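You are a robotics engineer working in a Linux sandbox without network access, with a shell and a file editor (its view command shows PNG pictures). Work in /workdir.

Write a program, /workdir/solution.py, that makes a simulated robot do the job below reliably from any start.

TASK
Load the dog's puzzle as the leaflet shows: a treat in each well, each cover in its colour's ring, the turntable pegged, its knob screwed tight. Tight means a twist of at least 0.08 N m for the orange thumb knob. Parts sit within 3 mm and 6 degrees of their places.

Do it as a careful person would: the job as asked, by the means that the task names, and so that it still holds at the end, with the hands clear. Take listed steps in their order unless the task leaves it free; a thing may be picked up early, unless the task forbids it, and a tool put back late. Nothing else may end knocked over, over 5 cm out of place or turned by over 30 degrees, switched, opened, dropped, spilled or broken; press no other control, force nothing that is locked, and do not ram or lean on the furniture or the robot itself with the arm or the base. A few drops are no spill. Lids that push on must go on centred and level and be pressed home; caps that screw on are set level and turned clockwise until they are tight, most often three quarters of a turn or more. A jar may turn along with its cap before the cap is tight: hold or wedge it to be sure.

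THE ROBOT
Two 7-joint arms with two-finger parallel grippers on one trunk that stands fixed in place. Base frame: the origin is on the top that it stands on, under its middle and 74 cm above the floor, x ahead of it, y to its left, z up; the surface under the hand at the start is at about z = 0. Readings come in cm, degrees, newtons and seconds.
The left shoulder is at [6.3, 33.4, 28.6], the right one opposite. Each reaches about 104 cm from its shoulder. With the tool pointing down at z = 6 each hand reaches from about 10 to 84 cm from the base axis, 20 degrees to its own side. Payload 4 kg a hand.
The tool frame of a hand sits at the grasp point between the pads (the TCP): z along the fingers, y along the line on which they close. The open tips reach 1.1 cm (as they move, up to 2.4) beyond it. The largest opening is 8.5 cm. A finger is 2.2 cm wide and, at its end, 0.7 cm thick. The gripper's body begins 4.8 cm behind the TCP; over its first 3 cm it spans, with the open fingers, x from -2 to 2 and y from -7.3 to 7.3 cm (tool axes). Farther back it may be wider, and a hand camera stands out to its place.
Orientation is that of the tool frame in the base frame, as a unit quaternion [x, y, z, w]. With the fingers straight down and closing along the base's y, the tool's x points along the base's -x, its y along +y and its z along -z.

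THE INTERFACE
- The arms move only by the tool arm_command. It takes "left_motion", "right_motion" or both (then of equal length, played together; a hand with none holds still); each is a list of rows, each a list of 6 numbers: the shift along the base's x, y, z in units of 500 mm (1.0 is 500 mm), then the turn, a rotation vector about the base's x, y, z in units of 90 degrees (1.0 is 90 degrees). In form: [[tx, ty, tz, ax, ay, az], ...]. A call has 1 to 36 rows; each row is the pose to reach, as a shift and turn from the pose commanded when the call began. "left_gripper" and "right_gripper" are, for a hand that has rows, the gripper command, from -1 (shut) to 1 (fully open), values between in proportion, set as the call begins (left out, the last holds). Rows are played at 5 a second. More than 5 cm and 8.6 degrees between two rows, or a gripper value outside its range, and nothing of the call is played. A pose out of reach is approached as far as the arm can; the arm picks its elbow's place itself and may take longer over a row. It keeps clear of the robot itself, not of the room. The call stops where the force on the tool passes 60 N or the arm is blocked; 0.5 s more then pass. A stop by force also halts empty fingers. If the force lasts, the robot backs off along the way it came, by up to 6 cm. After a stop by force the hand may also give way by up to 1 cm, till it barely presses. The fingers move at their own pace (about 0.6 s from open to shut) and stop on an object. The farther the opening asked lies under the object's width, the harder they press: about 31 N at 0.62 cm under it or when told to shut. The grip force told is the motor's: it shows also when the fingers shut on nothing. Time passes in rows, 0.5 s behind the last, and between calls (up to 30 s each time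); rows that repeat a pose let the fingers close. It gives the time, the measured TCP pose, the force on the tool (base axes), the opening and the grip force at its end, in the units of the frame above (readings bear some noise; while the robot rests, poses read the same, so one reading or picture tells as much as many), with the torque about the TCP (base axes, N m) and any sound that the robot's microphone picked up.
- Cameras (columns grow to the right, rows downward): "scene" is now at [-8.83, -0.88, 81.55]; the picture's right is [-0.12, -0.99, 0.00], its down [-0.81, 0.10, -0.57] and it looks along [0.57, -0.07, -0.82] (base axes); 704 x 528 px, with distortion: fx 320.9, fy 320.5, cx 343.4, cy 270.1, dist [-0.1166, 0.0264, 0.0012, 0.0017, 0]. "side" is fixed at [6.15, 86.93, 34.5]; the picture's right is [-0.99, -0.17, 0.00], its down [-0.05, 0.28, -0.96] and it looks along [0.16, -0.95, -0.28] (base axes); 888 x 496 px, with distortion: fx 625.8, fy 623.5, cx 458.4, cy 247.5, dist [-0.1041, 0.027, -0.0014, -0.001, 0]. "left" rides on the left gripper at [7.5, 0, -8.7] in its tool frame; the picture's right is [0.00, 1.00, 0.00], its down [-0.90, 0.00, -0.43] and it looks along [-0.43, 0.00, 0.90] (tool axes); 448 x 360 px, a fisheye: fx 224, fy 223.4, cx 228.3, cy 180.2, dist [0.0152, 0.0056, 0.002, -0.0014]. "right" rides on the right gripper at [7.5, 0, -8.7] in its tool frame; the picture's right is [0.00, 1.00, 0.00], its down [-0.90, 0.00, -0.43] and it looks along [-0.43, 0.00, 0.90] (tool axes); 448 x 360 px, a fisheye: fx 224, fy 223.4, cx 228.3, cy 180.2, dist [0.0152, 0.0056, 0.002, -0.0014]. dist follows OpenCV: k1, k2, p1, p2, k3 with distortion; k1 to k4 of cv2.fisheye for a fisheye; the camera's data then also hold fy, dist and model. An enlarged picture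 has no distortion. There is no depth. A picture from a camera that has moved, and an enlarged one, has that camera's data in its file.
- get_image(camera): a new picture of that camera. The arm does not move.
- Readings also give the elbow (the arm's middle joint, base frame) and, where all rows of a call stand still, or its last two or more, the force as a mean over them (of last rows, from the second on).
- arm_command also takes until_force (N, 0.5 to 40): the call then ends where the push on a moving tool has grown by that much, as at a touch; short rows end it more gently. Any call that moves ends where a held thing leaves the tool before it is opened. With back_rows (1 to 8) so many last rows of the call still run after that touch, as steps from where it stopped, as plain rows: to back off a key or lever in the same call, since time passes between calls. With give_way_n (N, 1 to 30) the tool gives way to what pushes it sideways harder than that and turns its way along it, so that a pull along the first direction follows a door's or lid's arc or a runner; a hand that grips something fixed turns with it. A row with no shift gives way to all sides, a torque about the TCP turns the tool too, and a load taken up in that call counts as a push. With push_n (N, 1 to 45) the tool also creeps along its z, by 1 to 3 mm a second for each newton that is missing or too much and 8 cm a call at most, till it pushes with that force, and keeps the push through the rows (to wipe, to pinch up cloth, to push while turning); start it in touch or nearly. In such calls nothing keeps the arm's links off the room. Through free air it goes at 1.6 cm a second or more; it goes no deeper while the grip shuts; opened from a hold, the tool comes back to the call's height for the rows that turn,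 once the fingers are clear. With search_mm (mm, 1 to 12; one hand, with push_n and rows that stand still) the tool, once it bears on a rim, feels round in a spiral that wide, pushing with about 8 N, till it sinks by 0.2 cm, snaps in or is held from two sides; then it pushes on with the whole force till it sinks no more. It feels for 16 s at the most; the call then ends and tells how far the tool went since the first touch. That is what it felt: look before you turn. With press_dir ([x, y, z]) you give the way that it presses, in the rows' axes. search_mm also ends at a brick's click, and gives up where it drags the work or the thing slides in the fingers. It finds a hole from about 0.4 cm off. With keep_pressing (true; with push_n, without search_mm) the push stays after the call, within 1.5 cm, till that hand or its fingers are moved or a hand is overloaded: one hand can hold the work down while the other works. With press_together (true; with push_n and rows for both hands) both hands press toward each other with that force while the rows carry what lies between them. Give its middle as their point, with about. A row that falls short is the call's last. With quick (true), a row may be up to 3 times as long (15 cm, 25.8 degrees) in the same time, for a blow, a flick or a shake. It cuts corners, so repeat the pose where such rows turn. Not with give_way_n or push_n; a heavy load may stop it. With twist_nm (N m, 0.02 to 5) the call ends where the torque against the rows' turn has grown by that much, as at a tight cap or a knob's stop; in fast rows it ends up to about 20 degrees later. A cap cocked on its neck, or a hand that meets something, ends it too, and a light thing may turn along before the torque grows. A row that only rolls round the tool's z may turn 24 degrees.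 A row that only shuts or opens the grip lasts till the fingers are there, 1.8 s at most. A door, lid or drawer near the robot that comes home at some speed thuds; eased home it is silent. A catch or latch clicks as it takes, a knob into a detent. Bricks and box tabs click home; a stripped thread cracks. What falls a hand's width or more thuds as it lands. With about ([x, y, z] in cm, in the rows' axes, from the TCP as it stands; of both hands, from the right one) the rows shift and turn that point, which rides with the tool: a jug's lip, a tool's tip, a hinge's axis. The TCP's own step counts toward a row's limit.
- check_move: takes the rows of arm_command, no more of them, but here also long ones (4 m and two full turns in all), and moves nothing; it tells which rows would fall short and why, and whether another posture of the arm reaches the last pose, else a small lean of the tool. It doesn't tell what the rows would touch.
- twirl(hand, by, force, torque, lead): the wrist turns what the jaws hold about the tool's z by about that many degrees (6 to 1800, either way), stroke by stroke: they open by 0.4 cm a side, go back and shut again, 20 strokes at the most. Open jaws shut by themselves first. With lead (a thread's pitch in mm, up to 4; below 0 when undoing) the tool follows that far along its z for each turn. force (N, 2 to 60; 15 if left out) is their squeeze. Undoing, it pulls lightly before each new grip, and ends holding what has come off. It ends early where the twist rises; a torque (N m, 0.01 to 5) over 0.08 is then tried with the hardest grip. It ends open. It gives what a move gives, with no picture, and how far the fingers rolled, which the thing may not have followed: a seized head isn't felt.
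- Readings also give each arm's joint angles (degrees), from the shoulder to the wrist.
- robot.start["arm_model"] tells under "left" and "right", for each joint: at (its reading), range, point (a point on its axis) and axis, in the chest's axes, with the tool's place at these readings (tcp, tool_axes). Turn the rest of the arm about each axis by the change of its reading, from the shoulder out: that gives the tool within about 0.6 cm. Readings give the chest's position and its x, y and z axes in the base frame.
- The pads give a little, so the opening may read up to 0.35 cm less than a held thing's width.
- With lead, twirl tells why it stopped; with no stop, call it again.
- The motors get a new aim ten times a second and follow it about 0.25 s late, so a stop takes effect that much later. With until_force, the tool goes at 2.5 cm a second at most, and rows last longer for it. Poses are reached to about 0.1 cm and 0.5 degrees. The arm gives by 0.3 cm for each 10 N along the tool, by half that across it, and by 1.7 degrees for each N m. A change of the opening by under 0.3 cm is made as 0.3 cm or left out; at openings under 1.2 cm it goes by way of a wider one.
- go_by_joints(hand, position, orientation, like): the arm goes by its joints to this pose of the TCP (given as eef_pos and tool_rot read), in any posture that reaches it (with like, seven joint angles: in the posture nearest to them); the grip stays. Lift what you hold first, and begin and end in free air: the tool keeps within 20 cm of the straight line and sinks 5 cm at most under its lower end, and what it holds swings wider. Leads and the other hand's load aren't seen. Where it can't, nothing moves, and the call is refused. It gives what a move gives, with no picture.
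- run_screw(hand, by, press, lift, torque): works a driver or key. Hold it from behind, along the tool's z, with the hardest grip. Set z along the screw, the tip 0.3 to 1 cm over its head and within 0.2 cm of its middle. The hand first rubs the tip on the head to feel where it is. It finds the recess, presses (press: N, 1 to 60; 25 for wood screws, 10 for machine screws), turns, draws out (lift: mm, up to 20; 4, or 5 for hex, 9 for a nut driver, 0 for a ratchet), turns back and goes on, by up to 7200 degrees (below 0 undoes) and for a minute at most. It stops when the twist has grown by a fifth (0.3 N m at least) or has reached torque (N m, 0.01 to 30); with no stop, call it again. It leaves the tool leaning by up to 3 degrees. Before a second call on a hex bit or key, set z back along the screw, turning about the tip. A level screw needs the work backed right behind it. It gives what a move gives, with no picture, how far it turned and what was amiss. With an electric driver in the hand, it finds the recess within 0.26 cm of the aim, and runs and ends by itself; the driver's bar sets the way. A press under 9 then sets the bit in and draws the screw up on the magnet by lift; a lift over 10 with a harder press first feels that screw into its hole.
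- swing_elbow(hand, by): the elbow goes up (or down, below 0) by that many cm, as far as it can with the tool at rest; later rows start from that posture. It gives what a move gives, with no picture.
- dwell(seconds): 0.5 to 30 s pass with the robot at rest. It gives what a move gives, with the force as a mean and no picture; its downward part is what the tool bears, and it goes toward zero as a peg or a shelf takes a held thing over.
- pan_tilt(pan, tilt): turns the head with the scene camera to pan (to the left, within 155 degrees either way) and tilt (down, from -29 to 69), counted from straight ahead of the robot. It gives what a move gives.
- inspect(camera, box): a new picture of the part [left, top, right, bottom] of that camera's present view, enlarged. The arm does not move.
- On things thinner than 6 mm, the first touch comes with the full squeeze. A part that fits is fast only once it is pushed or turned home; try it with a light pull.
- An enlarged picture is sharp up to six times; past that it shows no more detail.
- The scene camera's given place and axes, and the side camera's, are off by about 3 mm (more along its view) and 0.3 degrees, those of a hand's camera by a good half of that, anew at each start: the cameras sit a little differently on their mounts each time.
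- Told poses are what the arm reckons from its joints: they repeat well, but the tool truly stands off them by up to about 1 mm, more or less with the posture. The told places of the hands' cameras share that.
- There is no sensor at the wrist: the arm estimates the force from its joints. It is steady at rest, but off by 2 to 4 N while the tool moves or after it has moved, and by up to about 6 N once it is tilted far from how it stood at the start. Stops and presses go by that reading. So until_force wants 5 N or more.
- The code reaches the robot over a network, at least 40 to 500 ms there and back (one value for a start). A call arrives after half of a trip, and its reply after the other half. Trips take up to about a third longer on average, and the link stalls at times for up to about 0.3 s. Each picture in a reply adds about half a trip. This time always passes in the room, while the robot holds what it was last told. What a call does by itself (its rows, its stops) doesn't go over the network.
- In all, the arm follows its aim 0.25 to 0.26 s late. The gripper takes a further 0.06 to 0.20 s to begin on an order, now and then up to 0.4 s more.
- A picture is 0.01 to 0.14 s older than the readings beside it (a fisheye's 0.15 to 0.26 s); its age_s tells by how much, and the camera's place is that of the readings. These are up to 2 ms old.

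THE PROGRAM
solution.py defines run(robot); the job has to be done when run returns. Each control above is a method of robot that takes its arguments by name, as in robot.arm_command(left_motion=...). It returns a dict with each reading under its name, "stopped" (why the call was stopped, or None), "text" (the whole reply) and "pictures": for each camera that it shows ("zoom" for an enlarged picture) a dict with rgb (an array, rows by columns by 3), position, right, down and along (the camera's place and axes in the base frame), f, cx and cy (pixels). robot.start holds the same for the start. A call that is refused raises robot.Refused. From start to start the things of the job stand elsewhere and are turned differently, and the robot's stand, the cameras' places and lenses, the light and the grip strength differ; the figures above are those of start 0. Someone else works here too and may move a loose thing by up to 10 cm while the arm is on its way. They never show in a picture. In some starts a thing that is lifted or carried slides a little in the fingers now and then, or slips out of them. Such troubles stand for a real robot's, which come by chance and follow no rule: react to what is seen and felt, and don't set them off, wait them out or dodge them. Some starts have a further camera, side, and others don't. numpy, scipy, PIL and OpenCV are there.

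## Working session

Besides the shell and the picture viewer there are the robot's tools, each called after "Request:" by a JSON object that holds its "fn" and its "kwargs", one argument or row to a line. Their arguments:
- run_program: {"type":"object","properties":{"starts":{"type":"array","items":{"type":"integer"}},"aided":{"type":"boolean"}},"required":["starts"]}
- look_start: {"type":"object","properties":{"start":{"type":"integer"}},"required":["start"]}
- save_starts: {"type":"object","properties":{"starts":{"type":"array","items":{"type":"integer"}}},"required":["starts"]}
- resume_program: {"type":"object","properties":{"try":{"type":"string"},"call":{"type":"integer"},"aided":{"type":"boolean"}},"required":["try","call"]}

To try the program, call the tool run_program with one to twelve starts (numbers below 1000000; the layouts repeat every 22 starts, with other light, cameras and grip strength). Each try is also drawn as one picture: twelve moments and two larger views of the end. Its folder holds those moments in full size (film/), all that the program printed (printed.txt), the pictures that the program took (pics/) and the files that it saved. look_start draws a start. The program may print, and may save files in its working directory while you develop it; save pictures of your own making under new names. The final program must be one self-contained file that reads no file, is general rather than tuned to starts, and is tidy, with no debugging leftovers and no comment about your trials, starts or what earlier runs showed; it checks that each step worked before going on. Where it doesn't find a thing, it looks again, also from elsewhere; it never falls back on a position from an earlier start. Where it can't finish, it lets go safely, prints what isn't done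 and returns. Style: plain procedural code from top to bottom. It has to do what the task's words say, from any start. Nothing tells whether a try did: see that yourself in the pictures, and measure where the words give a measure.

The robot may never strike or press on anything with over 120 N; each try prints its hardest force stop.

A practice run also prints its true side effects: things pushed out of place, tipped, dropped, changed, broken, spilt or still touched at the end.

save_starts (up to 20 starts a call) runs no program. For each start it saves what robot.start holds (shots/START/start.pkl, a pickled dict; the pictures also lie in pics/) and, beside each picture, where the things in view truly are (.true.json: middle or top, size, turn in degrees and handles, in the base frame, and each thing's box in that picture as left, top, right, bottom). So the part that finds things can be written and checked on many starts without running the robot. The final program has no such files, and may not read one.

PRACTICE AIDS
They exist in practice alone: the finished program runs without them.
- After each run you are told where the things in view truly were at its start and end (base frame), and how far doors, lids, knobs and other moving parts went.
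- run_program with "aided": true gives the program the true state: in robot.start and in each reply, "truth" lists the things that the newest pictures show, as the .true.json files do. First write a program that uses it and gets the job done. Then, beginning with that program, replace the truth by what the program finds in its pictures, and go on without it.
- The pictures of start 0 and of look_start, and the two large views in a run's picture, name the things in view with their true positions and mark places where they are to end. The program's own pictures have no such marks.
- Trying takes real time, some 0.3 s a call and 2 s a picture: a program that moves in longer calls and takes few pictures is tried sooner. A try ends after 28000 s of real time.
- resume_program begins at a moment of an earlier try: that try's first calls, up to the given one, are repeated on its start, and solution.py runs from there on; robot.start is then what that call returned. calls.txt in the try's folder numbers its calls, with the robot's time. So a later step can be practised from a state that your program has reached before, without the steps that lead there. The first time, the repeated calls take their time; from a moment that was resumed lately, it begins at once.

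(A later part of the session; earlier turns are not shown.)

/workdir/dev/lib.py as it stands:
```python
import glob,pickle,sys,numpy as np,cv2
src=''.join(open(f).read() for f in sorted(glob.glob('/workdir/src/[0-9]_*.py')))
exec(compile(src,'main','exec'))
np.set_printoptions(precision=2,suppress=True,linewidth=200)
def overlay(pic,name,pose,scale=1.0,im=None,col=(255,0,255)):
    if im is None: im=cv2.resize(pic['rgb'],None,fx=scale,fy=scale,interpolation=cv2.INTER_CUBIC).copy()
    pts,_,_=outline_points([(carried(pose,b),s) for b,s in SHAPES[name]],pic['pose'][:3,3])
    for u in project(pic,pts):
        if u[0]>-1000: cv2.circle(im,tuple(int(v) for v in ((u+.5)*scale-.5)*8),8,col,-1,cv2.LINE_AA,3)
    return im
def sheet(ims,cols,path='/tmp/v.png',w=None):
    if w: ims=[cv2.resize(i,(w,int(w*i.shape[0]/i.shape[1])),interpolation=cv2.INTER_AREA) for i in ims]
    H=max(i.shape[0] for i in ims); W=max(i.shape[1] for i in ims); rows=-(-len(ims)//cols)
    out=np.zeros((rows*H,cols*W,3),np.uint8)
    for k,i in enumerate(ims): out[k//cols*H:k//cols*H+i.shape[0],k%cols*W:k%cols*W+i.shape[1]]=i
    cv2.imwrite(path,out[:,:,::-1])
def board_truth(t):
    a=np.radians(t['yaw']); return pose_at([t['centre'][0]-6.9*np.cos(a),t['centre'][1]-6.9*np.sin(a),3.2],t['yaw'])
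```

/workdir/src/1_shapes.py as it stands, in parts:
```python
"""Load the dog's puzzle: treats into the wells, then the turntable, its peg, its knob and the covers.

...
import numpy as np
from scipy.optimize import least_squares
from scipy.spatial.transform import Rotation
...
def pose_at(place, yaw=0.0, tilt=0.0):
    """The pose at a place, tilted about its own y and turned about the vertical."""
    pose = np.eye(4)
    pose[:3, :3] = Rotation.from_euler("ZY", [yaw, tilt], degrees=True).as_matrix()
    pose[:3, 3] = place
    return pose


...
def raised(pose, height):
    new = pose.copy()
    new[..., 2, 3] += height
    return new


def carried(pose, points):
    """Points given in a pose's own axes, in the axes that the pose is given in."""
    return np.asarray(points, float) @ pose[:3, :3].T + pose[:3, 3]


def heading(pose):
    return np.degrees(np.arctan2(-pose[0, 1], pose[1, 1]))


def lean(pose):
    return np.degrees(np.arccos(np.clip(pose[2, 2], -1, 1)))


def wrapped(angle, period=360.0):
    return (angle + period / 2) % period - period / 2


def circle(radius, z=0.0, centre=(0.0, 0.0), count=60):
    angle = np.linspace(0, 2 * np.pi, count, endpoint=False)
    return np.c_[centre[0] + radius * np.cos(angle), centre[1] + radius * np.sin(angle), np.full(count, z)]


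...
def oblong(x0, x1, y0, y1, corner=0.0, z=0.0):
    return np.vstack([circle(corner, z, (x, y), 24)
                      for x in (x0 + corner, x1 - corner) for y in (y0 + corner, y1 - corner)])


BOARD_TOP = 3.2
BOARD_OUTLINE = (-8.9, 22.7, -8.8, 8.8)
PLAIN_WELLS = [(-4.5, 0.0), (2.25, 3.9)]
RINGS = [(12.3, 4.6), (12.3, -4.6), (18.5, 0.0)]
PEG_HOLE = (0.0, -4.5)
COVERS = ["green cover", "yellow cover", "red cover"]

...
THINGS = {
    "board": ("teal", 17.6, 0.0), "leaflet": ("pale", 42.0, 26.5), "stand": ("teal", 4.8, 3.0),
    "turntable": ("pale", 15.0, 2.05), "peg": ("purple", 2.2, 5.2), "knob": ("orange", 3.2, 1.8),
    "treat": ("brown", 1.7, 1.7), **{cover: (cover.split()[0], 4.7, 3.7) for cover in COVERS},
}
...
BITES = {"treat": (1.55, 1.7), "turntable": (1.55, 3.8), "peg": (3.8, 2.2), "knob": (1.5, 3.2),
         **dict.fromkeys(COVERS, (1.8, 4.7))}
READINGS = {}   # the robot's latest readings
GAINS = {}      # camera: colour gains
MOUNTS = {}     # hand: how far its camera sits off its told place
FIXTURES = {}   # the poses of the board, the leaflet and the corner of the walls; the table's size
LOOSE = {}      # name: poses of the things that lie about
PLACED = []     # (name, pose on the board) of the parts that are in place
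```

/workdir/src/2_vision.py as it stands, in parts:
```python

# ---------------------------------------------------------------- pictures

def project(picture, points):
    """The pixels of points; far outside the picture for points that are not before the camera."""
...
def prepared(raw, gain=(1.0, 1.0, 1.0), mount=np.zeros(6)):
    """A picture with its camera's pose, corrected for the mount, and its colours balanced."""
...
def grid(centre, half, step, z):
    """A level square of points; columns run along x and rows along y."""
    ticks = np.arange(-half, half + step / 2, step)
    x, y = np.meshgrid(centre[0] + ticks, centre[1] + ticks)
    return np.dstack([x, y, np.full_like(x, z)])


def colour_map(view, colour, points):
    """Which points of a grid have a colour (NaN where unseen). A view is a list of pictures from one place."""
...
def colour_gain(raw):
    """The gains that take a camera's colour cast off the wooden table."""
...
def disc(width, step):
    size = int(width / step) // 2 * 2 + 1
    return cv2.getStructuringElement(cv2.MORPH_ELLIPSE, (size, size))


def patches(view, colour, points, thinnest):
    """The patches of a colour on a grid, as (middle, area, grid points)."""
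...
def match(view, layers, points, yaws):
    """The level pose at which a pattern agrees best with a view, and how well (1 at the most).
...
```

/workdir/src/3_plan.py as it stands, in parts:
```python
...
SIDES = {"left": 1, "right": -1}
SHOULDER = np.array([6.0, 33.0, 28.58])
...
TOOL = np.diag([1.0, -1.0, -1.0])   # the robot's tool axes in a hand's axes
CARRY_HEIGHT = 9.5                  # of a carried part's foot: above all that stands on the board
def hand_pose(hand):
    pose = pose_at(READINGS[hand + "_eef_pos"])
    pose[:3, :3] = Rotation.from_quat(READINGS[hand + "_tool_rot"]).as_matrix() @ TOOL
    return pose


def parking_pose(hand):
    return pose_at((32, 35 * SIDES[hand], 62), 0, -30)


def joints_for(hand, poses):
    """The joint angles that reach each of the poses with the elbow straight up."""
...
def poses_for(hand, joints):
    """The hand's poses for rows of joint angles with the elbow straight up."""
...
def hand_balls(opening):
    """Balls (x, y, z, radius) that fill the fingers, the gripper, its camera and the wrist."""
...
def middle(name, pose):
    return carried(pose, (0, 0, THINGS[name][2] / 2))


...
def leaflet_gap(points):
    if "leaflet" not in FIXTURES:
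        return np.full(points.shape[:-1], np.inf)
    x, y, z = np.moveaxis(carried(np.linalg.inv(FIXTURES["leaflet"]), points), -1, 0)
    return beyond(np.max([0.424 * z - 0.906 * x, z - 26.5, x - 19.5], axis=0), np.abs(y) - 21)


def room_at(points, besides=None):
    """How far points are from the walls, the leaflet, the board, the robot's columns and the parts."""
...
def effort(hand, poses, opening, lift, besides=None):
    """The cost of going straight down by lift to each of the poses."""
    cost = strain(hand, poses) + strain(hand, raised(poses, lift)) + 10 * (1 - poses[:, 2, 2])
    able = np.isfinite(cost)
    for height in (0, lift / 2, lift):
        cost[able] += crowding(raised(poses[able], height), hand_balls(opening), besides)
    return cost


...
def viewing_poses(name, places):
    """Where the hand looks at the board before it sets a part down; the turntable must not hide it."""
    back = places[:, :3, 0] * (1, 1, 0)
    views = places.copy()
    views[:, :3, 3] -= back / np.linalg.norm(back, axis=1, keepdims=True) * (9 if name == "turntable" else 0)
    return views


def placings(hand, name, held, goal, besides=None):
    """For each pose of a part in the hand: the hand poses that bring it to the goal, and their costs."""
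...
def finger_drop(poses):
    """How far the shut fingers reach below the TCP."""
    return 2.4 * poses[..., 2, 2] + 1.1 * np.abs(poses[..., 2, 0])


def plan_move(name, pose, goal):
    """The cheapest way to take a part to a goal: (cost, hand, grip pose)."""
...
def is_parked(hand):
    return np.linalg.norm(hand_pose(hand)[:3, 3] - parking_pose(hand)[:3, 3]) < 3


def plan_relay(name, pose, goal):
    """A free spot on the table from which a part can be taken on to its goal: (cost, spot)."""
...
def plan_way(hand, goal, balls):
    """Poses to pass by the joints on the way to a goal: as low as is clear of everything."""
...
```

```bash
cd /workdir && sed -i 's/+ 10 \* (1 - poses\[:, 2, 2\])$/+ np.arccos(poses[:, 2, 2].clip(-1, 1)) * 4/' src/3_plan.py && cat > src/4_move.py <<'E'


# ---------------------------------------------------------------- moving

def noted(reply):
    """Keep a call's readings. Gives the reason for which it was stopped, if it was."""
    READINGS.update(reply)
    return reply["stopped"]


def opening_of(hand):
    return READINGS[hand + "_gripper_width"]


def glide(robot, hand, goal, step=3.0, **options):
    """Move a hand to a pose along a straight line, by step cm a row."""
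    now = hand_pose(hand)
    shift = goal[:3, 3] - now[:3, 3]
    turn = Rotation.from_matrix(goal[:3, :3] @ now[:3, :3].T).as_rotvec(degrees=True)
    count = int(np.clip(np.ceil(max(np.linalg.norm(shift) / step, np.linalg.norm(turn) / 6)), 1, 36))
    rows = np.outer(np.arange(1, count + 1) / count, np.r_[shift / 50, turn / 90])
    return noted(robot.arm_command(**{hand + "_motion": rows.tolist()}, **options))


def settle(robot, hand, goal, point):
    """Correct the hand till a point that rides with it is where the goal pose puts it."""
    for _ in range(5):
        miss = carried(goal, point) - carried(hand_pose(hand), point)
        if np.hypot(*miss[:2]) < 0.035 and abs(miss[2]) < 0.1:
            return
        glide(robot, hand, goal, 1.0)


def set_opening(robot, hand, width):
    rows = {hand + "_motion": [[0.0] * 6] * 2, hand + "_gripper": float(np.clip(width / 4.25 - 1, -1, 1))}
    noted(robot.arm_command(**rows))


def rise(robot, hand, height):
    """Go straight up till the TCP is at this height at least."""
    now = hand_pose(hand)
    if now[2, 3] < height - 0.3:
        glide(robot, hand, raised(now, height - now[2, 3]), 1.5)


def swing(robot, hand, goal):
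    """Go to a pose by the joints, with the elbow up."""
    quaternion = Rotation.from_matrix(goal[:3, :3] @ TOOL).as_quat()
    return noted(robot.go_by_joints(hand=hand, position=goal[:3, 3].tolist(), orientation=quaternion.tolist(),
                                    like=joints_for(hand, goal[None])[0].tolist()))


def travel(robot, hand, goal, load=np.zeros((0, 4))):
    """Take a hand through free air to a pose, with the other one parked. Tells whether it got there."""
    for other in SIDES:
        if other != hand and not is_parked(other):
            travel(robot, other, parking_pose(other))
    if np.abs(hand_pose(hand) - goal)[:3].max() < 0.1:
        return True
    for stop in plan_way(hand, goal, np.vstack([hand_balls(opening_of(hand)), load])):
        start, end = joints_for(hand, np.array([hand_pose(hand), stop]))
        for pose in poses_for(hand, np.linspace(start, end, 2 + int(abs(end[0] - start[0]) / 55))[1:]):
            if swing(robot, hand, pose):
                return False
    return True


def park_at_first(robot):
    """Bring both arms from wherever they start to their parking poses, high beside the table."""
    for hand in SIDES:
        rise(robot, hand, 38)
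    for hand in sorted(SIDES, key=lambda hand: -SIDES[hand] * hand_pose(hand)[1, 3]):
        swing(robot, hand, parking_pose(hand))


def park(robot):
    for hand in SIDES:
        if not is_parked(hand):
            rise(robot, hand, CARRY_HEIGHT + 3)
            travel(robot, hand, parking_pose(hand))
E
cat > src/5_find.py <<'E'


# ---------------------------------------------------------------- finding things

PATTERNS = {
    "board": [(["teal"], [(oblong(-10.9, 24.7, -10.8, 10.8), -1), (oblong(*BOARD_OUTLINE), 1)]),
              (["red", "yellow", "green"], [(circle(3.1, 0, ring), 0.6) for ring in RINGS])],
    "turntable": [(["pale"], [(circle(9.5), -1), (circle(7.5), 1), (circle(1.65, 0, (4.5, 0)), -3),
                              (circle(0.75, 0, PEG_HOLE), -3)]),
                  (["teal"], [(circle(1.2, 0, paw), 2) for paw in ((-4.5, 0), (2.25, 3.9))])],
    "leaflet": [(["pale"], [(oblong(-4, 6, -26, 26), -1), (oblong(0, 6, -21, 21), 1)])],
}
LEVEL_SPREAD = np.array([1.0, 1.0, 0, 0, 0, 5.0])
WHOLE_TABLE = ((32, 0), 80)


def look(robot, camera):
    """A picture taken at rest."""
    noted(robot.dwell(seconds=0.5))
    raw = robot.get_image(camera=camera)["pictures"][camera]
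    if camera not in GAINS:
        GAINS[camera] = colour_gain(raw)
    return {**prepared(raw, GAINS[camera], MOUNTS.get(camera, np.zeros(6))), "camera": camera}


def enlarged(robot, picture, point, radius):
    """The part of a picture's view round a point, enlarged; the picture itself if the point is out of view."""
    camera, size = picture["camera"], np.array(picture["rgb"].shape[1::-1])
    half = np.clip(radius * picture["f"] / np.linalg.norm(point - picture["pose"][:3, 3]), 36, size[1] / 2 - 1)
    centre = project(picture, point)
    if (centre < 0).any() or (centre > size).any():
        return picture
    centre = np.clip(centre, half, size - 1 - half)
    raw = robot.inspect(camera=camera, box=[int(edge) for edge in (*(centre - half), *(centre + half))])
    return prepared(raw["pictures"]["zoom"], GAINS[camera], MOUNTS.get(camera, np.zeros(6)))


def on_board(point):
    x0, x1, y0, y1 = BOARD_OUTLINE
    x, y, _ = carried(np.linalg.inv(FIXTURES["board"]), point)
    return x0 < x < x1 and y0 < y < y1


def on_table(point):
    x, y, _ = carried(np.linalg.inv(FIXTURES["corner"]), point)
    return 0 < -x < FIXTURES["table"][0] and 0 < y < FIXTURES["table"][1]


def placed_pose(name):
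    """The pose of a part that is in place, or None."""
    return next((FIXTURES["board"] @ pose for placed, pose in PLACED if placed == name), None)


def support(view, name, point):
    """The height of what a part rests on at a point: the table, the tray, the board or the turntable."""
    turntable = placed_pose("turntable")
    if turntable is not None and np.hypot(*(point - turntable[:3, 3])[:2]) < 7.5:
        return BOARD_TOP + 0.55
    if on_board(point):
        return BOARD_TOP
    if name == "treat" and np.nanmean(colour_map(view, "pale", circle(2.2, 0.4, point)[None])) > 0.4:
        return 0.4
    return 0.0


def candidates(view, name, centre, half, step):
    """Rough upright poses at which a view shows a thing within half (cm) of a centre, the likeliest first."""
    colour, width, height = THINGS[name]
    eye = view[0]["pose"][:3, 3]
    if name == "turntable":
        score, pose = match(view, PATTERNS[name], grid(centre, half, max(step, 0.25), 0.55), range(0, 360, 10))
        found = [(0, pose[:3, 3], heading(pose))] if score > 0.45 else []
    else:
        usual = 0.8 * width ** 2 + 0.5 * width * height
        found = [(abs(np.log(area / usual)), point, 0.0)
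                 for point, area, _ in patches(view, colour, grid(centre, half, step, height / 2), 0.42 * width)
                 if 0.35 < area / usual < 2.6]
    poses = []
    for _, point, yaw in sorted(found, key=lambda entry: entry[0]):
        if on_table(point) and leaflet_gap(np.linspace(eye, point, 100)).min() > 0.5:
            upper = point + (eye - point) * BOARD_TOP / (eye[2] - point[2])
            floor = support(view, name, upper if on_board(upper) else point)
            x, y, _ = point + (eye - point) * floor / (eye[2] - point[2])
            poses.append(pose_at((x, y, floor), yaw))
    return [pose for pose in poses if is_free(name, pose)]


def is_free(name, pose):
    """Whether what shows at a pose can be a loose thing, not a treat in its well or a piece of something else."""
    if name == "stand":
        return pose[2, 3] == 0 and room_at(middle(name, pose), None) > -0.5
    if name != "treat":
        return True
    wells = carried(FIXTURES["board"], [(x, y, 0) for x, y in PLAIN_WELLS + RINGS])
    others = [(middle(other, seen), THINGS[other][1] / 2) for other in ("knob", "red cover", "yellow cover")
              for seen in LOOSE.get(other, [])[:1]]
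    return all(np.hypot(*(place - pose[:3, 3])[:2]) > radius + 0.6 for place, radius in [(w, 1.3) for w in wells] + others)


def find_table(views):
    """Find the wooden table, which has walls behind it and to its right."""
    points = grid((32, 0), 95, 0.5, 0)
    wood = np.max([np.nan_to_num(colour_map(view, "wood", points)) for view in views], axis=0) > 0.5
    _, labels, stats, _ = cv2.connectedComponentsWithStats(
        cv2.morphologyEx(wood.astype(np.uint8), cv2.MORPH_OPEN, disc(3, 0.5)))
    top = points[labels == 1 + stats[1:, cv2.CC_STAT_AREA].argmax()]
    turned = pose_at((0, 0, 0), wrapped(cv2.minAreaRect(top[:, :2].astype(np.float32))[2], 90))
    low, high = np.percentile(carried(np.linalg.inv(turned), top), (0.2, 99.8), axis=0)
    FIXTURES["corner"] = turned @ pose_at((high[0], low[1], 0))
    FIXTURES["table"] = (high - low)[:2]


def find_board(views, centre, half):
    """Search views for the board. Tells whether it was found."""
    points = grid(centre, half, 0.4, BOARD_TOP)
    for view in views:
        _, pose = match(view, PATTERNS["board"], points, range(0, 360, 5))
        pose, share, _ = fit(view, "board", pose, LEVEL_SPREAD, 2.0)
        if share > 0.25:
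            FIXTURES["board"] = pose
            return True
    return False


def find_fixtures(views):
    find_table(views)
    score, pose = match(views[0], PATTERNS["leaflet"], grid((50, 0), 45, 0.5, 0), range(-40, 41, 2))
    if score > 0.4:
        FIXTURES["leaflet"] = fit(views[0][:1], "leaflet", pose, LEVEL_SPREAD, 2.0)[0]


def note_loose(views, names):
    """Add the things that views of the table show to those that are known."""
    for name in names:
        known = LOOSE.setdefault(name, [])
        for view in views:
            if name == "treat" or not known:
                known += [pose for pose in candidates(view, name, *WHOLE_TABLE, 0.2 if name != "turntable" else 0.4)
                          if all(np.hypot(*(pose - other)[:2, 3]) > 3 for other in known)]


def survey(robot):
    """Look over the table with the arms parked, and note where everything is."""
    noted(robot.pan_tilt(pan=0, tilt=64))
    scene = look(robot, "scene")
    views = [[scene] + [enlarged(robot, scene, np.array([32.0, y, 0]), 30) for y in (27, -27)]]
    views += [[look(robot, hand)] for hand in SIDES]
    if "corner" not in FIXTURES:
        find_fixtures(views)
    if not find_board(views, (30, 0), 55) and "board" not in FIXTURES:
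        raise RuntimeError("the board was not found")
    LOOSE.clear()
    note_loose(views, [name for name in ["turntable", "peg", "knob", *COVERS, "stand", "treat"]
                       if name == "treat" or placed_pose(name) is None])


def search(robot, name):
    """Look for a part all over the table: with the arms parked, then with the hands' cameras from nearer by."""
    park(robot)
    survey(robot)
    for hand, side in SIDES.items():
        for x, y, yaw, tilt in ((38, 8, 100, 0), (40, 38, 0, -10), (22, 5, 170, 15), (20, 42, 100, 35)):
            lookout = pose_at((x, side * y, 34), side * yaw, tilt)
            if not LOOSE[name] and np.isfinite(effort(hand, lookout[None], 8.5, 0)[0]):
                set_opening(robot, hand, 8.5)
                travel(robot, hand, lookout)
                note_loose([[look(robot, hand)]], [name])
    if not LOOSE[name]:
        raise RuntimeError(f"the {name} was not found")


def resting_pose(pictures, name, guess):
    """How a part rests near a rough upright pose: upright, on its side or askew. None if nothing fits."""
    _, width, height = THINGS[name]
    turns = name in ("treat", "turntable")
    fits = [fit(pictures, name, guess @ pose_at((0, 0, 0), yaw), [1, 1, 0, 0, 0, 20 * turns], 1.0)
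            for yaw in ((0, 30, -30) if name == "treat" else (0,))]
    if max(share for _, share, _ in fits) < 0.7 and not turns:
        fits += [fit(pictures, name, pose_at(guess[:3, 3] + (0, 0, width / 2), yaw, 90) @ pose_at((0, 0, -height / 2)),
                     [1, 1, 0, 0, 0, 20], 1.0) for yaw in range(0, 360, 30)]
    pose, share, _ = max(fits, key=lambda result: result[1])
    if share < 0.6:
        pose, share, _ = fit(pictures, name, pose, [1, 1, 1, 8, 8, 8 * turns], 1.0)
        bite = carried(pose, (0, 0, BITES[name][0]))
        pose = pose_at(bite, heading(pose), 90 * round(lean(pose) / 90)) @ pose_at((0, 0, -BITES[name][0]))
    return pose if share > 0.45 else None


def sight(robot, hand, name, near):
    """Measure the pose of the part nearest to a pose, with a hand's camera. None if it isn't there."""
    wide = look(robot, hand)
    found = candidates([wide], name, middle(name, near), 18, 0.15)
    if not found:
        return None
    guess = min(found, key=lambda pose: np.linalg.norm(middle(name, pose) - middle(name, near)))
    if name == "treat":
        LOOSE[name] += [pose for pose in found if pose is not guess
                        and all(np.hypot(*(pose - other)[:2, 3]) > 2.5 for other in LOOSE[name])]
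    close = enlarged(robot, wide, middle(name, guess), 0.6 * max(THINGS[name][1:]) + 1)
    return resting_pose([close], name, guess)


def measure_board(pictures):
    """Measure the board's pose with a hand's pictures. Tells whether that worked."""
    pose, share, _ = fit(pictures, "board", FIXTURES["board"], LEVEL_SPREAD, 1.0)
    if share < 0.2:
        return find_board([pictures], pose[:3, 3], 25)
    FIXTURES["board"] = pose
    return True


def calibrate(robot, hand):
    """Find how a hand's camera sits on its mount, from three sides of one place over the board."""
    set_opening(robot, hand, 8.5)
    for _ in range(3):
        centre = carried(FIXTURES["board"], (6.9, 0, 12))
        spots = grid(centre, 15, 1.5, centre[2]).reshape(-1, 3)
        away = np.degrees(np.arctan2(spots[:, 1] - SIDES[hand] * SHOULDER[1], spots[:, 0] - SHOULDER[0]))
        poses = np.array([[pose_at(spot, yaw + turn * SIDES[hand]) for spot, yaw in zip(spots, away)]
                          for turn in (-100, 0, 100)])
        cost = sum(effort(hand, row, 8.5, 0) for row in poses) + np.linalg.norm(spots - centre, axis=1)
        pictures = [look(robot, hand) for pose in poses[:, cost.argmin()] if travel(robot, hand, pose)]
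        _, share, mount = fit(pictures, "board", FIXTURES["board"], LEVEL_SPREAD, 1.6, np.full(6, 0.2))
        if share > 0.4 and len(pictures) == 3:
            MOUNTS[hand] = mount
            return
        park(robot)
        survey(robot)
    raise RuntimeError(f"the {hand} hand's camera could not be set against the board")
E
cat > src/6_job.py <<'E'


# ---------------------------------------------------------------- the job

# The height of a part's foot over the board's top where it may first touch, and where it is home.
HEIGHTS = {"treat": (0.0, -2.2), "turntable": (3.25, 0.0), "peg": (0.55, -1.85), "knob": (3.25, 3.0),
           **dict.fromkeys(COVERS, (0.0, -0.7))}
KNOB_TIGHT = 2.2    # the height of the knob's foot when it is screwed down
KNOB_TWIST = 0.15   # N m: well over the 0.08 that counts as tight


def holds(hand, name):
    return abs(opening_of(hand) - BITES[name][1]) < 0.45


def forget(name, pose):
    LOOSE[name] = [other for other in LOOSE[name] if other is not pose]


def pick(robot, hand, name, pose, grip):
    """Look at a part from above and from close by, grip it and lift it. Gives its pose in the hand, or None."""
    set_opening(robot, hand, BITES[name][1] + 1.6)
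    top = middle(name, pose)[2] + max(THINGS[name][2] / 2, THINGS[name][1] / 2 * (lean(pose) > 45))
    lift = CARRY_HEIGHT - pose[2, 3]
    if not travel(robot, hand, raised(grip, lift)):
        return None
    for height in (top + 1.2 + finger_drop(grip) - grip[2, 3], 0):
        seen = sight(robot, hand, name, pose)
        forget(name, pose)
        if seen is None:
            return None
        turn = heading(seen) - heading(pose)
        if lean(seen) < 45 and name != "turntable":
            seen = seen @ pose_at((0, 0, 0), (wrapped(turn, 90) if name == "treat" else 0) - turn)
        LOOSE[name].insert(0, seen)
        if np.linalg.norm(seen[:3, 3] - pose[:3, 3]) > 1.5 or np.abs(seen[:3, :3] - pose[:3, :3]).max() > 0.2:
            return None
        pose, grip = seen, seen @ np.linalg.inv(pose) @ grip
        if height:
            glide(robot, hand, raised(grip, height), 2.0)
    settle(robot, hand, raised(grip, hand_pose(hand)[2, 3] - grip[2, 3]), (0, 0, -1.6))
    if glide(robot, hand, grip, 0.5, until_force=8):
        return None
    settle(robot, hand, grip, (0, 0, -1.6))
    set_opening(robot, hand, 0)
    if not holds(hand, name):
        return None
    held = np.linalg.inv(hand_pose(hand)) @ pose
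    held[1, 3] = 0
    forget(name, pose)
    rise(robot, hand, grip[2, 3] + lift)
    return held


def measure_held(robot, hand, wide, name, held):
    """A held part's pose in the hand, measured anew, since it may have slid."""
    frame = hand_pose(hand)
    picture = wide if name == "turntable" else enlarged(robot, wide, middle(name, frame @ held),
                                                        0.55 * max(THINGS[name][1:]) + 0.6)
    pictures = [{**picture, "pose": np.linalg.inv(frame) @ picture["pose"]}]
    spin = 2.0 * (name == "turntable")
    pose, share, _ = fit(pictures, name, held, [0.3, 0.3, 0, *np.abs(held[:3, 2]) * (0, 0, spin)], 0.8)
    return pose if share > 0.3 else held


def aim(pictures, name, seat):
    """Where a part is to go. The peg goes between the turntable's hole and the board's, if these differ."""
    goal = FIXTURES["board"] @ seat
    if name == "peg":
        turntable, share, _ = fit(pictures, "turntable", placed_pose("turntable"), LEVEL_SPREAD, 0.8)
        if share > 0.3:
            goal[:2, 3] += 0.65 * (carried(turntable, (*PEG_HOLE, 0)) - goal[:3, 3])[:2]
    return goal


def lower(robot, hand, name, held, place, entry):
    """Lower a held part into its place till it bears, feeling for the way in if need be. Tells whether it is in."""
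    glide(robot, hand, raised(place, hand_pose(hand)[2, 3] - place[2, 3]))
    glide(robot, hand, raised(place, entry + 0.8), 1.5)
    settle(robot, hand, raised(place, entry + 0.8), held[:3, 3])
    if not holds(hand, name):
        return False
    if name == "treat":
        return not glide(robot, hand, place, 0.2, until_force=6)
    glide(robot, hand, raised(place, -0.4), 0.15, until_force=6)
    if hand_pose(hand)[2, 3] > place[2, 3] + 0.35 and holds(hand, name):
        noted(robot.arm_command(**{hand + "_motion": [[0.0] * 6] * 3}, push_n=8, search_mm=4, press_dir=[0, 0, -1]))
    return hand_pose(hand)[2, 3] < place[2, 3] + 0.35 and holds(hand, name)


def put(robot, hand, name, held, seat, spot=None):
    """Carry a held part to its seat on the board, or to a spot on the table. Tells whether it got there."""
    radius = max(THINGS[name][1] / 2 - 1, 0.1)
    for _ in range(5):
        goal = FIXTURES["board"] @ seat if spot is None else spot
        places, cost = (array[0] for array in placings(hand, name, held[None], goal))
        cost += np.abs(joints_for(hand, places)[:, 6] - READINGS[hand + "_joint angles"][6]) / 200
        if not holds(hand, name) or not np.isfinite(cost.min()):
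            return False
        place, lift = places[cost.argmin()], CARRY_HEIGHT - goal[2, 3]
        load = np.c_[carried(held, circle(radius, 1, count=12)), np.ones(12)]
        view = viewing_poses(name, place[None])[0]
        view[2, 3] += CARRY_HEIGHT - (place @ held)[2, 3]
        if not travel(robot, hand, view, load):
            continue
        wide = look(robot, hand)
        measured = measure_held(robot, hand, wide, name, held)
        aimed = goal
        if spot is None:
            pictures = [wide, enlarged(robot, wide, goal[:3, 3] * (1, 1, 0) + (0, 0, BOARD_TOP), 7)]
            if not measure_board(pictures):
                raise RuntimeError("the board is out of sight")
            aimed = aim(pictures, name, seat)
        place = aimed @ np.linalg.inv(goal) @ place @ held @ np.linalg.inv(measured)
        held = measured
        if np.linalg.norm(aimed[:3, 3] - goal[:3, 3]) > 1.5 or not holds(hand, name):
            continue
        entry = 0 if spot is not None or name == "treat" else HEIGHTS[name][0] - HEIGHTS[name][1]
        if lower(robot, hand, name, held, place, entry):
            return True
        rise(robot, hand, view[2, 3])
    return False


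def let_go(robot, hand, clear):
    """Open the fingers a little and draw the hand straight up."""
    set_opening(robot, hand, opening_of(hand) + clear)
    rise(robot, hand, max(hand_pose(hand)[2, 3] + 5, CARRY_HEIGHT + 3))


def screw(robot, hand):
    """Turn the knob clockwise till its twist has risen to the torque wanted. Tells whether it did."""
    for _ in range(8):
        stopped = noted(robot.twirl(hand=hand, by=1800, force=15, torque=KNOB_TWIST, lead=1.25))
        if stopped:
            return "twist" in stopped
    return False


def seated_pose(robot, hand, name, seat):
    """A part's pose on the board if a hand's camera shows it in its place, else None."""
    wide = look(robot, hand)
    measure_board([wide])
    goal = FIXTURES["board"] @ seat
    if name == "knob":
        goal[2, 3] = BOARD_TOP + KNOB_TIGHT
    close = enlarged(robot, wide, middle(name, goal), 0.6 * max(THINGS[name][1:]) + 1.5)
    if name == "treat":
        found = patches([close], "brown", grid(goal[:2, 3], 1.7, 0.05, 2.5), 0.5)
        return seat if any(area > 1 and np.hypot(*(point - goal[:3, 3])[:2]) < 0.9 for point, area, _ in found) else None
    spin = 5.0 * (name == "turntable")
    pose, share, _ = fit([close], name, goal, [0.3, 0.3, 0, 0, 0, spin], 0.2 if name in COVERS else 0.8)
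    off = np.linalg.inv(goal) @ pose
    if share > 0.5 and np.linalg.norm(off[:3, 3]) < 0.22 and abs(heading(off)) < 1.8:
        return np.linalg.inv(FIXTURES["board"]) @ pose
    return None


def install(robot, name, where):
    """Bring a part to its place on the board and check that it sits there, trying again as needed."""
    seat = pose_at((*where, HEIGHTS[name][1]))
    for _ in range(14):
        if not LOOSE[name]:
            search(robot, name)
        pose, goal, spot = LOOSE[name][0], FIXTURES["board"] @ seat, None
        cost, hand, grip = plan_move(name, pose, goal)
        if cost > 25:
            relay_cost, relay = plan_relay(name, pose, goal)
            if relay_cost < cost:
                spot = relay
                cost, hand, grip = plan_move(name, pose, spot)
        if hand is None:
            forget(name, pose)
            continue
        if hand not in MOUNTS:
            calibrate(robot, hand)
        held = pick(robot, hand, name, pose, grip)
        if held is None:
            let_go(robot, hand, 0 if opening_of(hand) > BITES[name][1] + 1 else 1.6)
            continue
        arrived = put(robot, hand, name, held, seat, spot)
        if holds(hand, name) and not arrived:
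            raise RuntimeError(f"the {name} would not go in")
        last = hand_pose(hand) @ held
        tight = name != "knob" or (arrived and spot is None and screw(robot, hand))
        let_go(robot, hand, 0.8 if arrived else 6)
        found = seated_pose(robot, hand, name, seat) if tight and spot is None else None
        if found is not None:
            PLACED.append((name, found))
            return
        seen = sight(robot, hand, name, last)
        if seen is not None:
            LOOSE[name].insert(0, seen)
    raise RuntimeError(f"the {name} could not be brought to its place")


def ring_places(robot):
    """Which ring has which cover's colour."""
    scene = look(robot, "scene")
    view = [scene, enlarged(robot, scene, carried(FIXTURES["board"], (15, 0, 0)), 14)]
    rings = np.array([carried(FIXTURES["board"], circle(2.8, 0, ring)) for ring in RINGS])
    shares = [np.nansum(colour_map(view, THINGS[cover][0], rings), axis=1) for cover in COVERS]
    return {cover: RINGS[index] for cover, index in zip(COVERS, linear_sum_assignment(shares, maximize=True)[1])}


def run(robot):
    for store in (READINGS, GAINS, MOUNTS, FIXTURES, LOOSE, PLACED):
        store.clear()
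    READINGS.update(robot.start)
    steps = [("treat", well) for well in PLAIN_WELLS + RINGS]
    steps += [("turntable", (0, 0)), ("peg", PEG_HOLE), ("knob", (0, 0))]
    try:
        park_at_first(robot)
        survey(robot)
        steps += ring_places(robot).items()
        for name, where in steps:
            install(robot, name, where)
        print("Done: the puzzle is loaded.")
    except (RuntimeError, robot.Refused) as trouble:
        print(f"Stopped: {trouble}. Not done: {', '.join(name for name, _ in steps[len(PLACED):])}.")
    park(robot)
E
sed -i 's/from scipy.optimize import least_squares/from scipy.optimize import least_squares, linear_sum_assignment/' src/1_shapes.py
cat > /tmp/t5.py <<'E'
exec(open('/workdir/dev/lib.py').read())
import time
NM={'red puzzle cover':'red cover','yellow puzzle cover':'yellow cover','green puzzle cover':'green cover','puzzle turntable':'turntable','locking peg':'peg','orange thumb knob':'knob','peg stand':'stand','dog treat':'treat'}
ims=[]
for st in (2,3,12,16):
    D=pickle.load(open(f'/workdir/runs/009_start{st}/pics.pkl','rb')); FIXTURES.clear(); LOOSE.clear(); t0=time.time()
    g=colour_gain(D['scene'])
    views=[[prepared(D[n],g) for n in('scene','sceneL','sceneR')]]+[[prepared(D['park'+h],colour_gain(D['park'+h]))] for h in SIDES]
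    find_fixtures(views); ok=find_board(views,(30,0),55)
    print(st,'corner',FIXTURES['corner'][:2,3],heading(FIXTURES['corner']),FIXTURES['table'],ok)
    note_loose(views,["turntable", "peg", "knob", *COVERS, "stand", "treat"])
    for t in D['scene']['truth']:
        if t['name']=='leaflet': L=pose_at([*t['centre'][:2],0],t['yaw']+90)@pose_at([-9.65,0,0]); print(' leaflet',(np.linalg.inv(L)@FIXTURES['leaflet'])[:2,3],heading(FIXTURES['leaflet'])-heading(L))
        if t['name']=='puzzle board': L=board_truth(t); print(' board',(np.linalg.inv(L)@FIXTURES['board'])[:2,3],heading(FIXTURES['board'])-heading(L))
    for n,L in LOOSE.items():
        T=[t for t in D['scene']['truth'] if NM.get(t['name'])==n]
        print('  ',n,len(T),[(np.round(p[:3,3],1).tolist(),round(min([np.hypot(*(p[:2,3]-t['centre'][:2])) for t in T]+[99]),1)) for p in L], round(wrapped(heading(L[0])-T[0]['yaw'])) if n=='turntable' else '')
    print(time.time()-t0)
    ims.append(overlay(views[0][0],'leaflet',FIXTURES['leaflet']))
sheet(ims,2)
E
python3 /tmp/t5.py 2>&1 | sed 's/np.float64//g'
```

```text
2 corner [ 75.45 -43.4 ] -0.5816650390624999 [ 88.33 119.56] True
 board [-0.14 -0.25] -0.10218584779592277
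   turntable 1 [([34.4, 43.6, 0.0], (0.3))] 3
   peg 1 [([49.2, 45.8, 0.0], (0.8))] 
   knob 1 [([47.8, 22.6, 0.0], (0.5)), ([71.6, -40.0, 0.0], (66.7)), ([72.4, -28.1, 0.0], (56.0)), ([72.7, -5.8, 0.0], (37.3))] 
   green cover 1 [([47.5, -0.9, 0.0], (0.6))] 
   yellow cover 1 [([45.6, 10.9, 0.0], (0.5))] 
   red cover 1 [([34.5, -17.8, 0.0], (0.6))] 
   stand 0 [([36.0, 56.7, 0.0], 99)] 
   treat 5 [([75.2, 59.8, 0.0], (86.2)), ([19.6, -19.0, 0.4], (0.4)), ([22.8, -14.9, 0.4], (0.5)), ([16.7, -14.0, 0.4], (0.5)), ([19.9, -9.7, 0.4], (0.4)), ([25.6, -10.5, 0.4], (0.5)), ([75.0, -21.0, 0.0], (50.1)), ([75.1, 52.2, 0.0], (80.0)), ([48.8, 44.7, 0.0], (60.1))] 
1.8420076370239258
3 corner [ 74.95 -64.03] -1.112388610839844 [ 94.65 120.48] True
 board [-0.1   0.22] -0.2670018139389896
   turntable 1 [([20.8, 37.2, 0.0], (0.3))] -1
   peg 1 [([34.8, 22.0, 0.0], (0.8))] 
   knob 1 [([44.5, 8.1, 0.0], (0.2))] 
   green cover 1 [([46.6, -25.0, 0.0], (0.4))] 
   yellow cover 1 [([46.1, -6.7, 0.0], (0.4))] 
   red cover 1 [([8.0, -21.5, 0.0], (0.4))] 
   stand 0 [([36.3, 36.9, 0.0], 99)] 
   treat 5 [([31.5, -34.7, 0.4], (0.3)), ([25.7, -27.5, 0.4], (0.3)), ([31.3, -29.6, 0.4], (0.4)), ([26.1, -32.9, 0.4], (0.3)), ([30.6, -24.5, 0.4], (0.3)), ([75.8, 56.1, 0.0], (92.6)), ([76.0, 45.8, 0.0], (83.9)), ([76.0, 29.0, 0.0], (70.5)), ([76.1, 52.7, 0.0], (89.8)), ([69.5, -26.8, 0.0], (38.6))] 
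2.0808844566345215
12 corner [ 76.  -63.5] -0.0 [ 85. 120.] True
 board [-0.22 -0.02] 0.0960886409120576
   turntable 1 [([21.2, 20.0, 0.0], (0.5))] 5
   peg 1 [([56.1, 42.7, 0.0], (1.6))] 
   knob 1 [([40.0, 30.2, 0.0], (0.4))] 
   green cover 1 [([40.3, -19.5, 0.0], (0.3))] 
   yellow cover 1 [([53.3, 29.8, 0.0], (0.4))] 
   red cover 1 [([38.4, -32.4, 0.0], (0.4))] 
   stand 0 [([36.5, 36.8, 0.0], 99)] 
   treat 5 [([29.0, -29.9, 0.4], (0.3)), ([23.4, -31.2, 0.4], (0.3)), ([22.1, -36.4, 0.4], (0.3)), ([26.6, -40.0, 0.4], (0.3)), ([28.1, -35.0, 0.4], (0.3)), ([54.1, 41.3, 0.0], (75.4)), ([73.5, -60.3, 0.0], (51.3))] 
2.01546049118042
16 corner [ 75.34 -53.64] -0.593719482421875 [ 94.11 120.24] True
 board [-0.41  0.02] 0.3063253066960101
   turntable 1 [([23.2, 33.6, 0.0], (0.4))] 2
   peg 1 [([19.9, 47.1, 0.0], (0.4))] 
   knob 1 [([47.3, 18.1, 0.0], (0.5))] 
   green cover 1 [([10.8, 1.2, 0.0], (1.0))] 
   yellow cover 1 [([40.9, 31.5, 0.0], (0.5))] 
   red cover 1 [([46.2, 3.5, 0.0], (0.6))] 
   stand 0 [([35.9, 47.1, 0.0], 99)] 
   treat 5 [([75.6, 45.3, 0.0], (78.2)), ([28.3, -28.8, 0.4], (0.7)), ([27.8, -19.5, 0.4], (0.7)), ([31.2, -24.5, 0.4], (0.7)), ([33.5, -19.9, 0.4], (0.7)), ([23.5, -53.1, 0.0], (24.0)), ([25.0, -24.1, 0.4], (0.6)), ([75.6, 57.7, 0.0], (88.8)), ([75.5, 50.2, 0.0], (82.3)), ([75.5, 39.9, 0.0], (73.6))] 
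2.173616886138916
```

View /tmp/v.png

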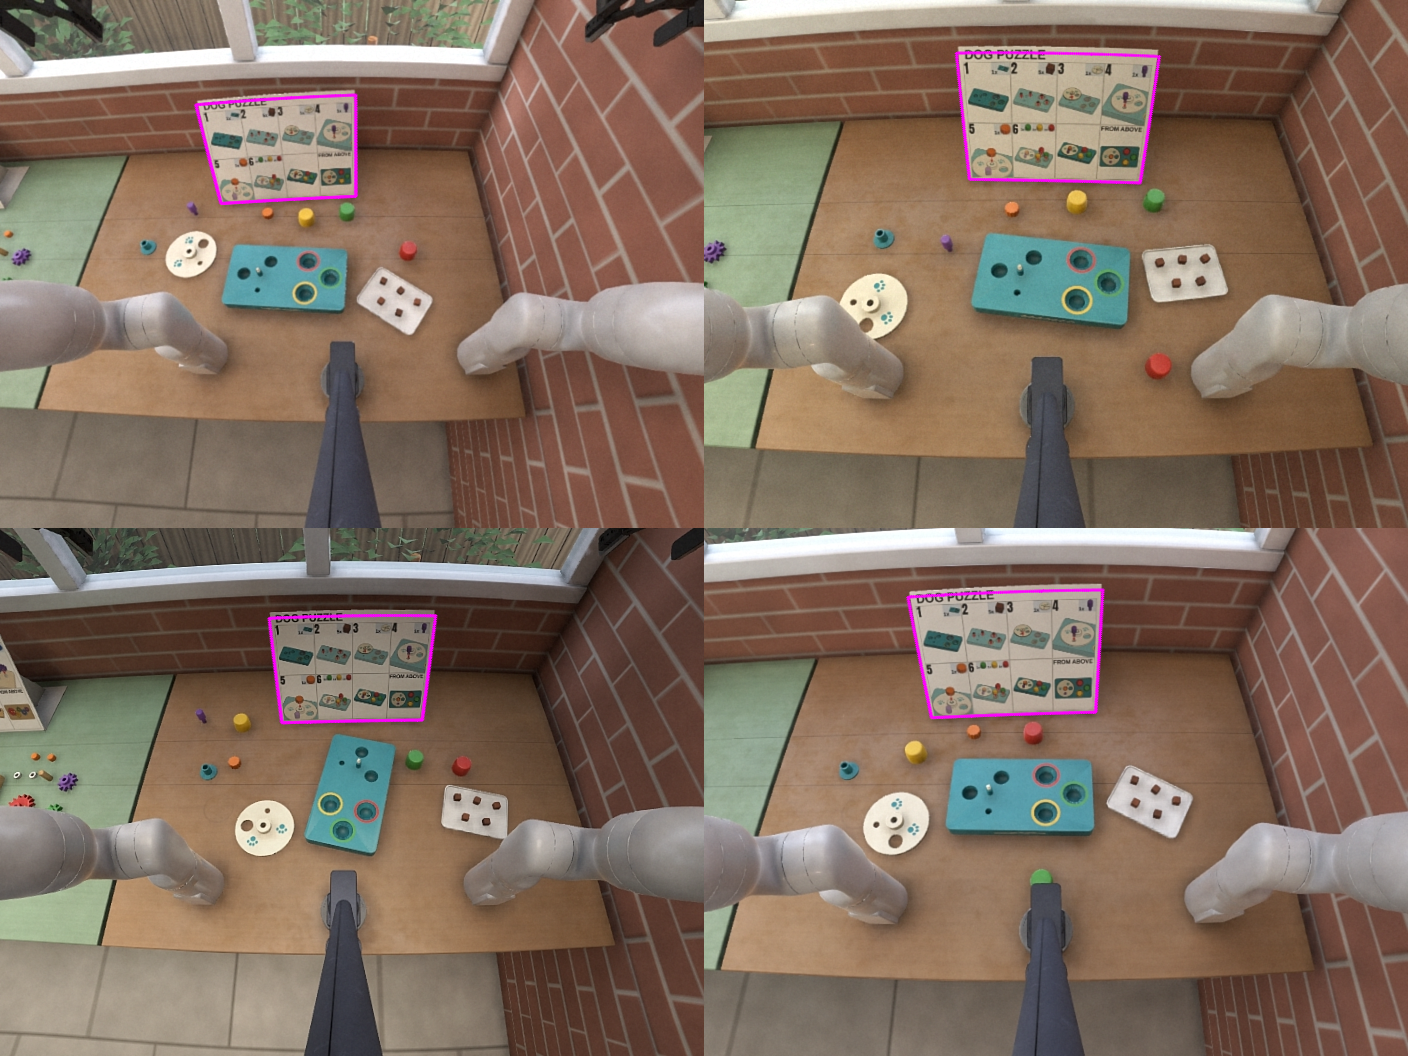

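```bash
cd /workdir && cat > /tmp/t6.py <<'E'
exec(open('/workdir/dev/lib.py').read())
for st in (2,3,12,16):
    D=pickle.load(open(f'/workdir/runs/009_start{st}/pics.pkl','rb')); p=prepared(D['scene'],colour_gain(D['scene'])); o=[]
    t=[t for t in pickle.load(open(f'/workdir/shots/{st}/start.pkl','rb')).get('truth',[])]
    sc,pose=match([p], PATTERNS["leaflet"], grid((50, 0), 45, 0.5, 0), range(-40, 41, 2))
    for tx in (12.4,13.5,14.5,15.3,16,17):
        SHAPES['leaflet']=[(np.array([[0, -21, 0], [0, 21, 0], [tx, 21, 26.5], [tx, -21, 26.5]]), 1)]; ROUGHNESS['leaflet']=.05
        q,s,_=fit([p],'leaflet',pose,LEVEL_SPREAD,2.0); o.append('%.2f'%s)
    print(st,round(sc,2),o,q[:2,3],heading(q))
E
python3 /tmp/t6.py
```

```text
2 0.8 ['0.63', '0.70', '1.00', '0.92', '0.71', '0.73'] [53.6  17.22] 4.403236197017749
3 0.76 ['0.65', '0.78', '1.00', '0.89', '0.71', '0.51'] [52.19 -1.66] -1.6115038028008053
12 0.8 ['0.70', '0.75', '1.00', '0.99', '0.70', '0.47'] [54.82 -2.61] -0.0862680826504245
16 0.77 ['0.59', '0.73', '1.00', '0.89', '0.67', '0.65'] [53.24  8.89] 2.973054581786421
```

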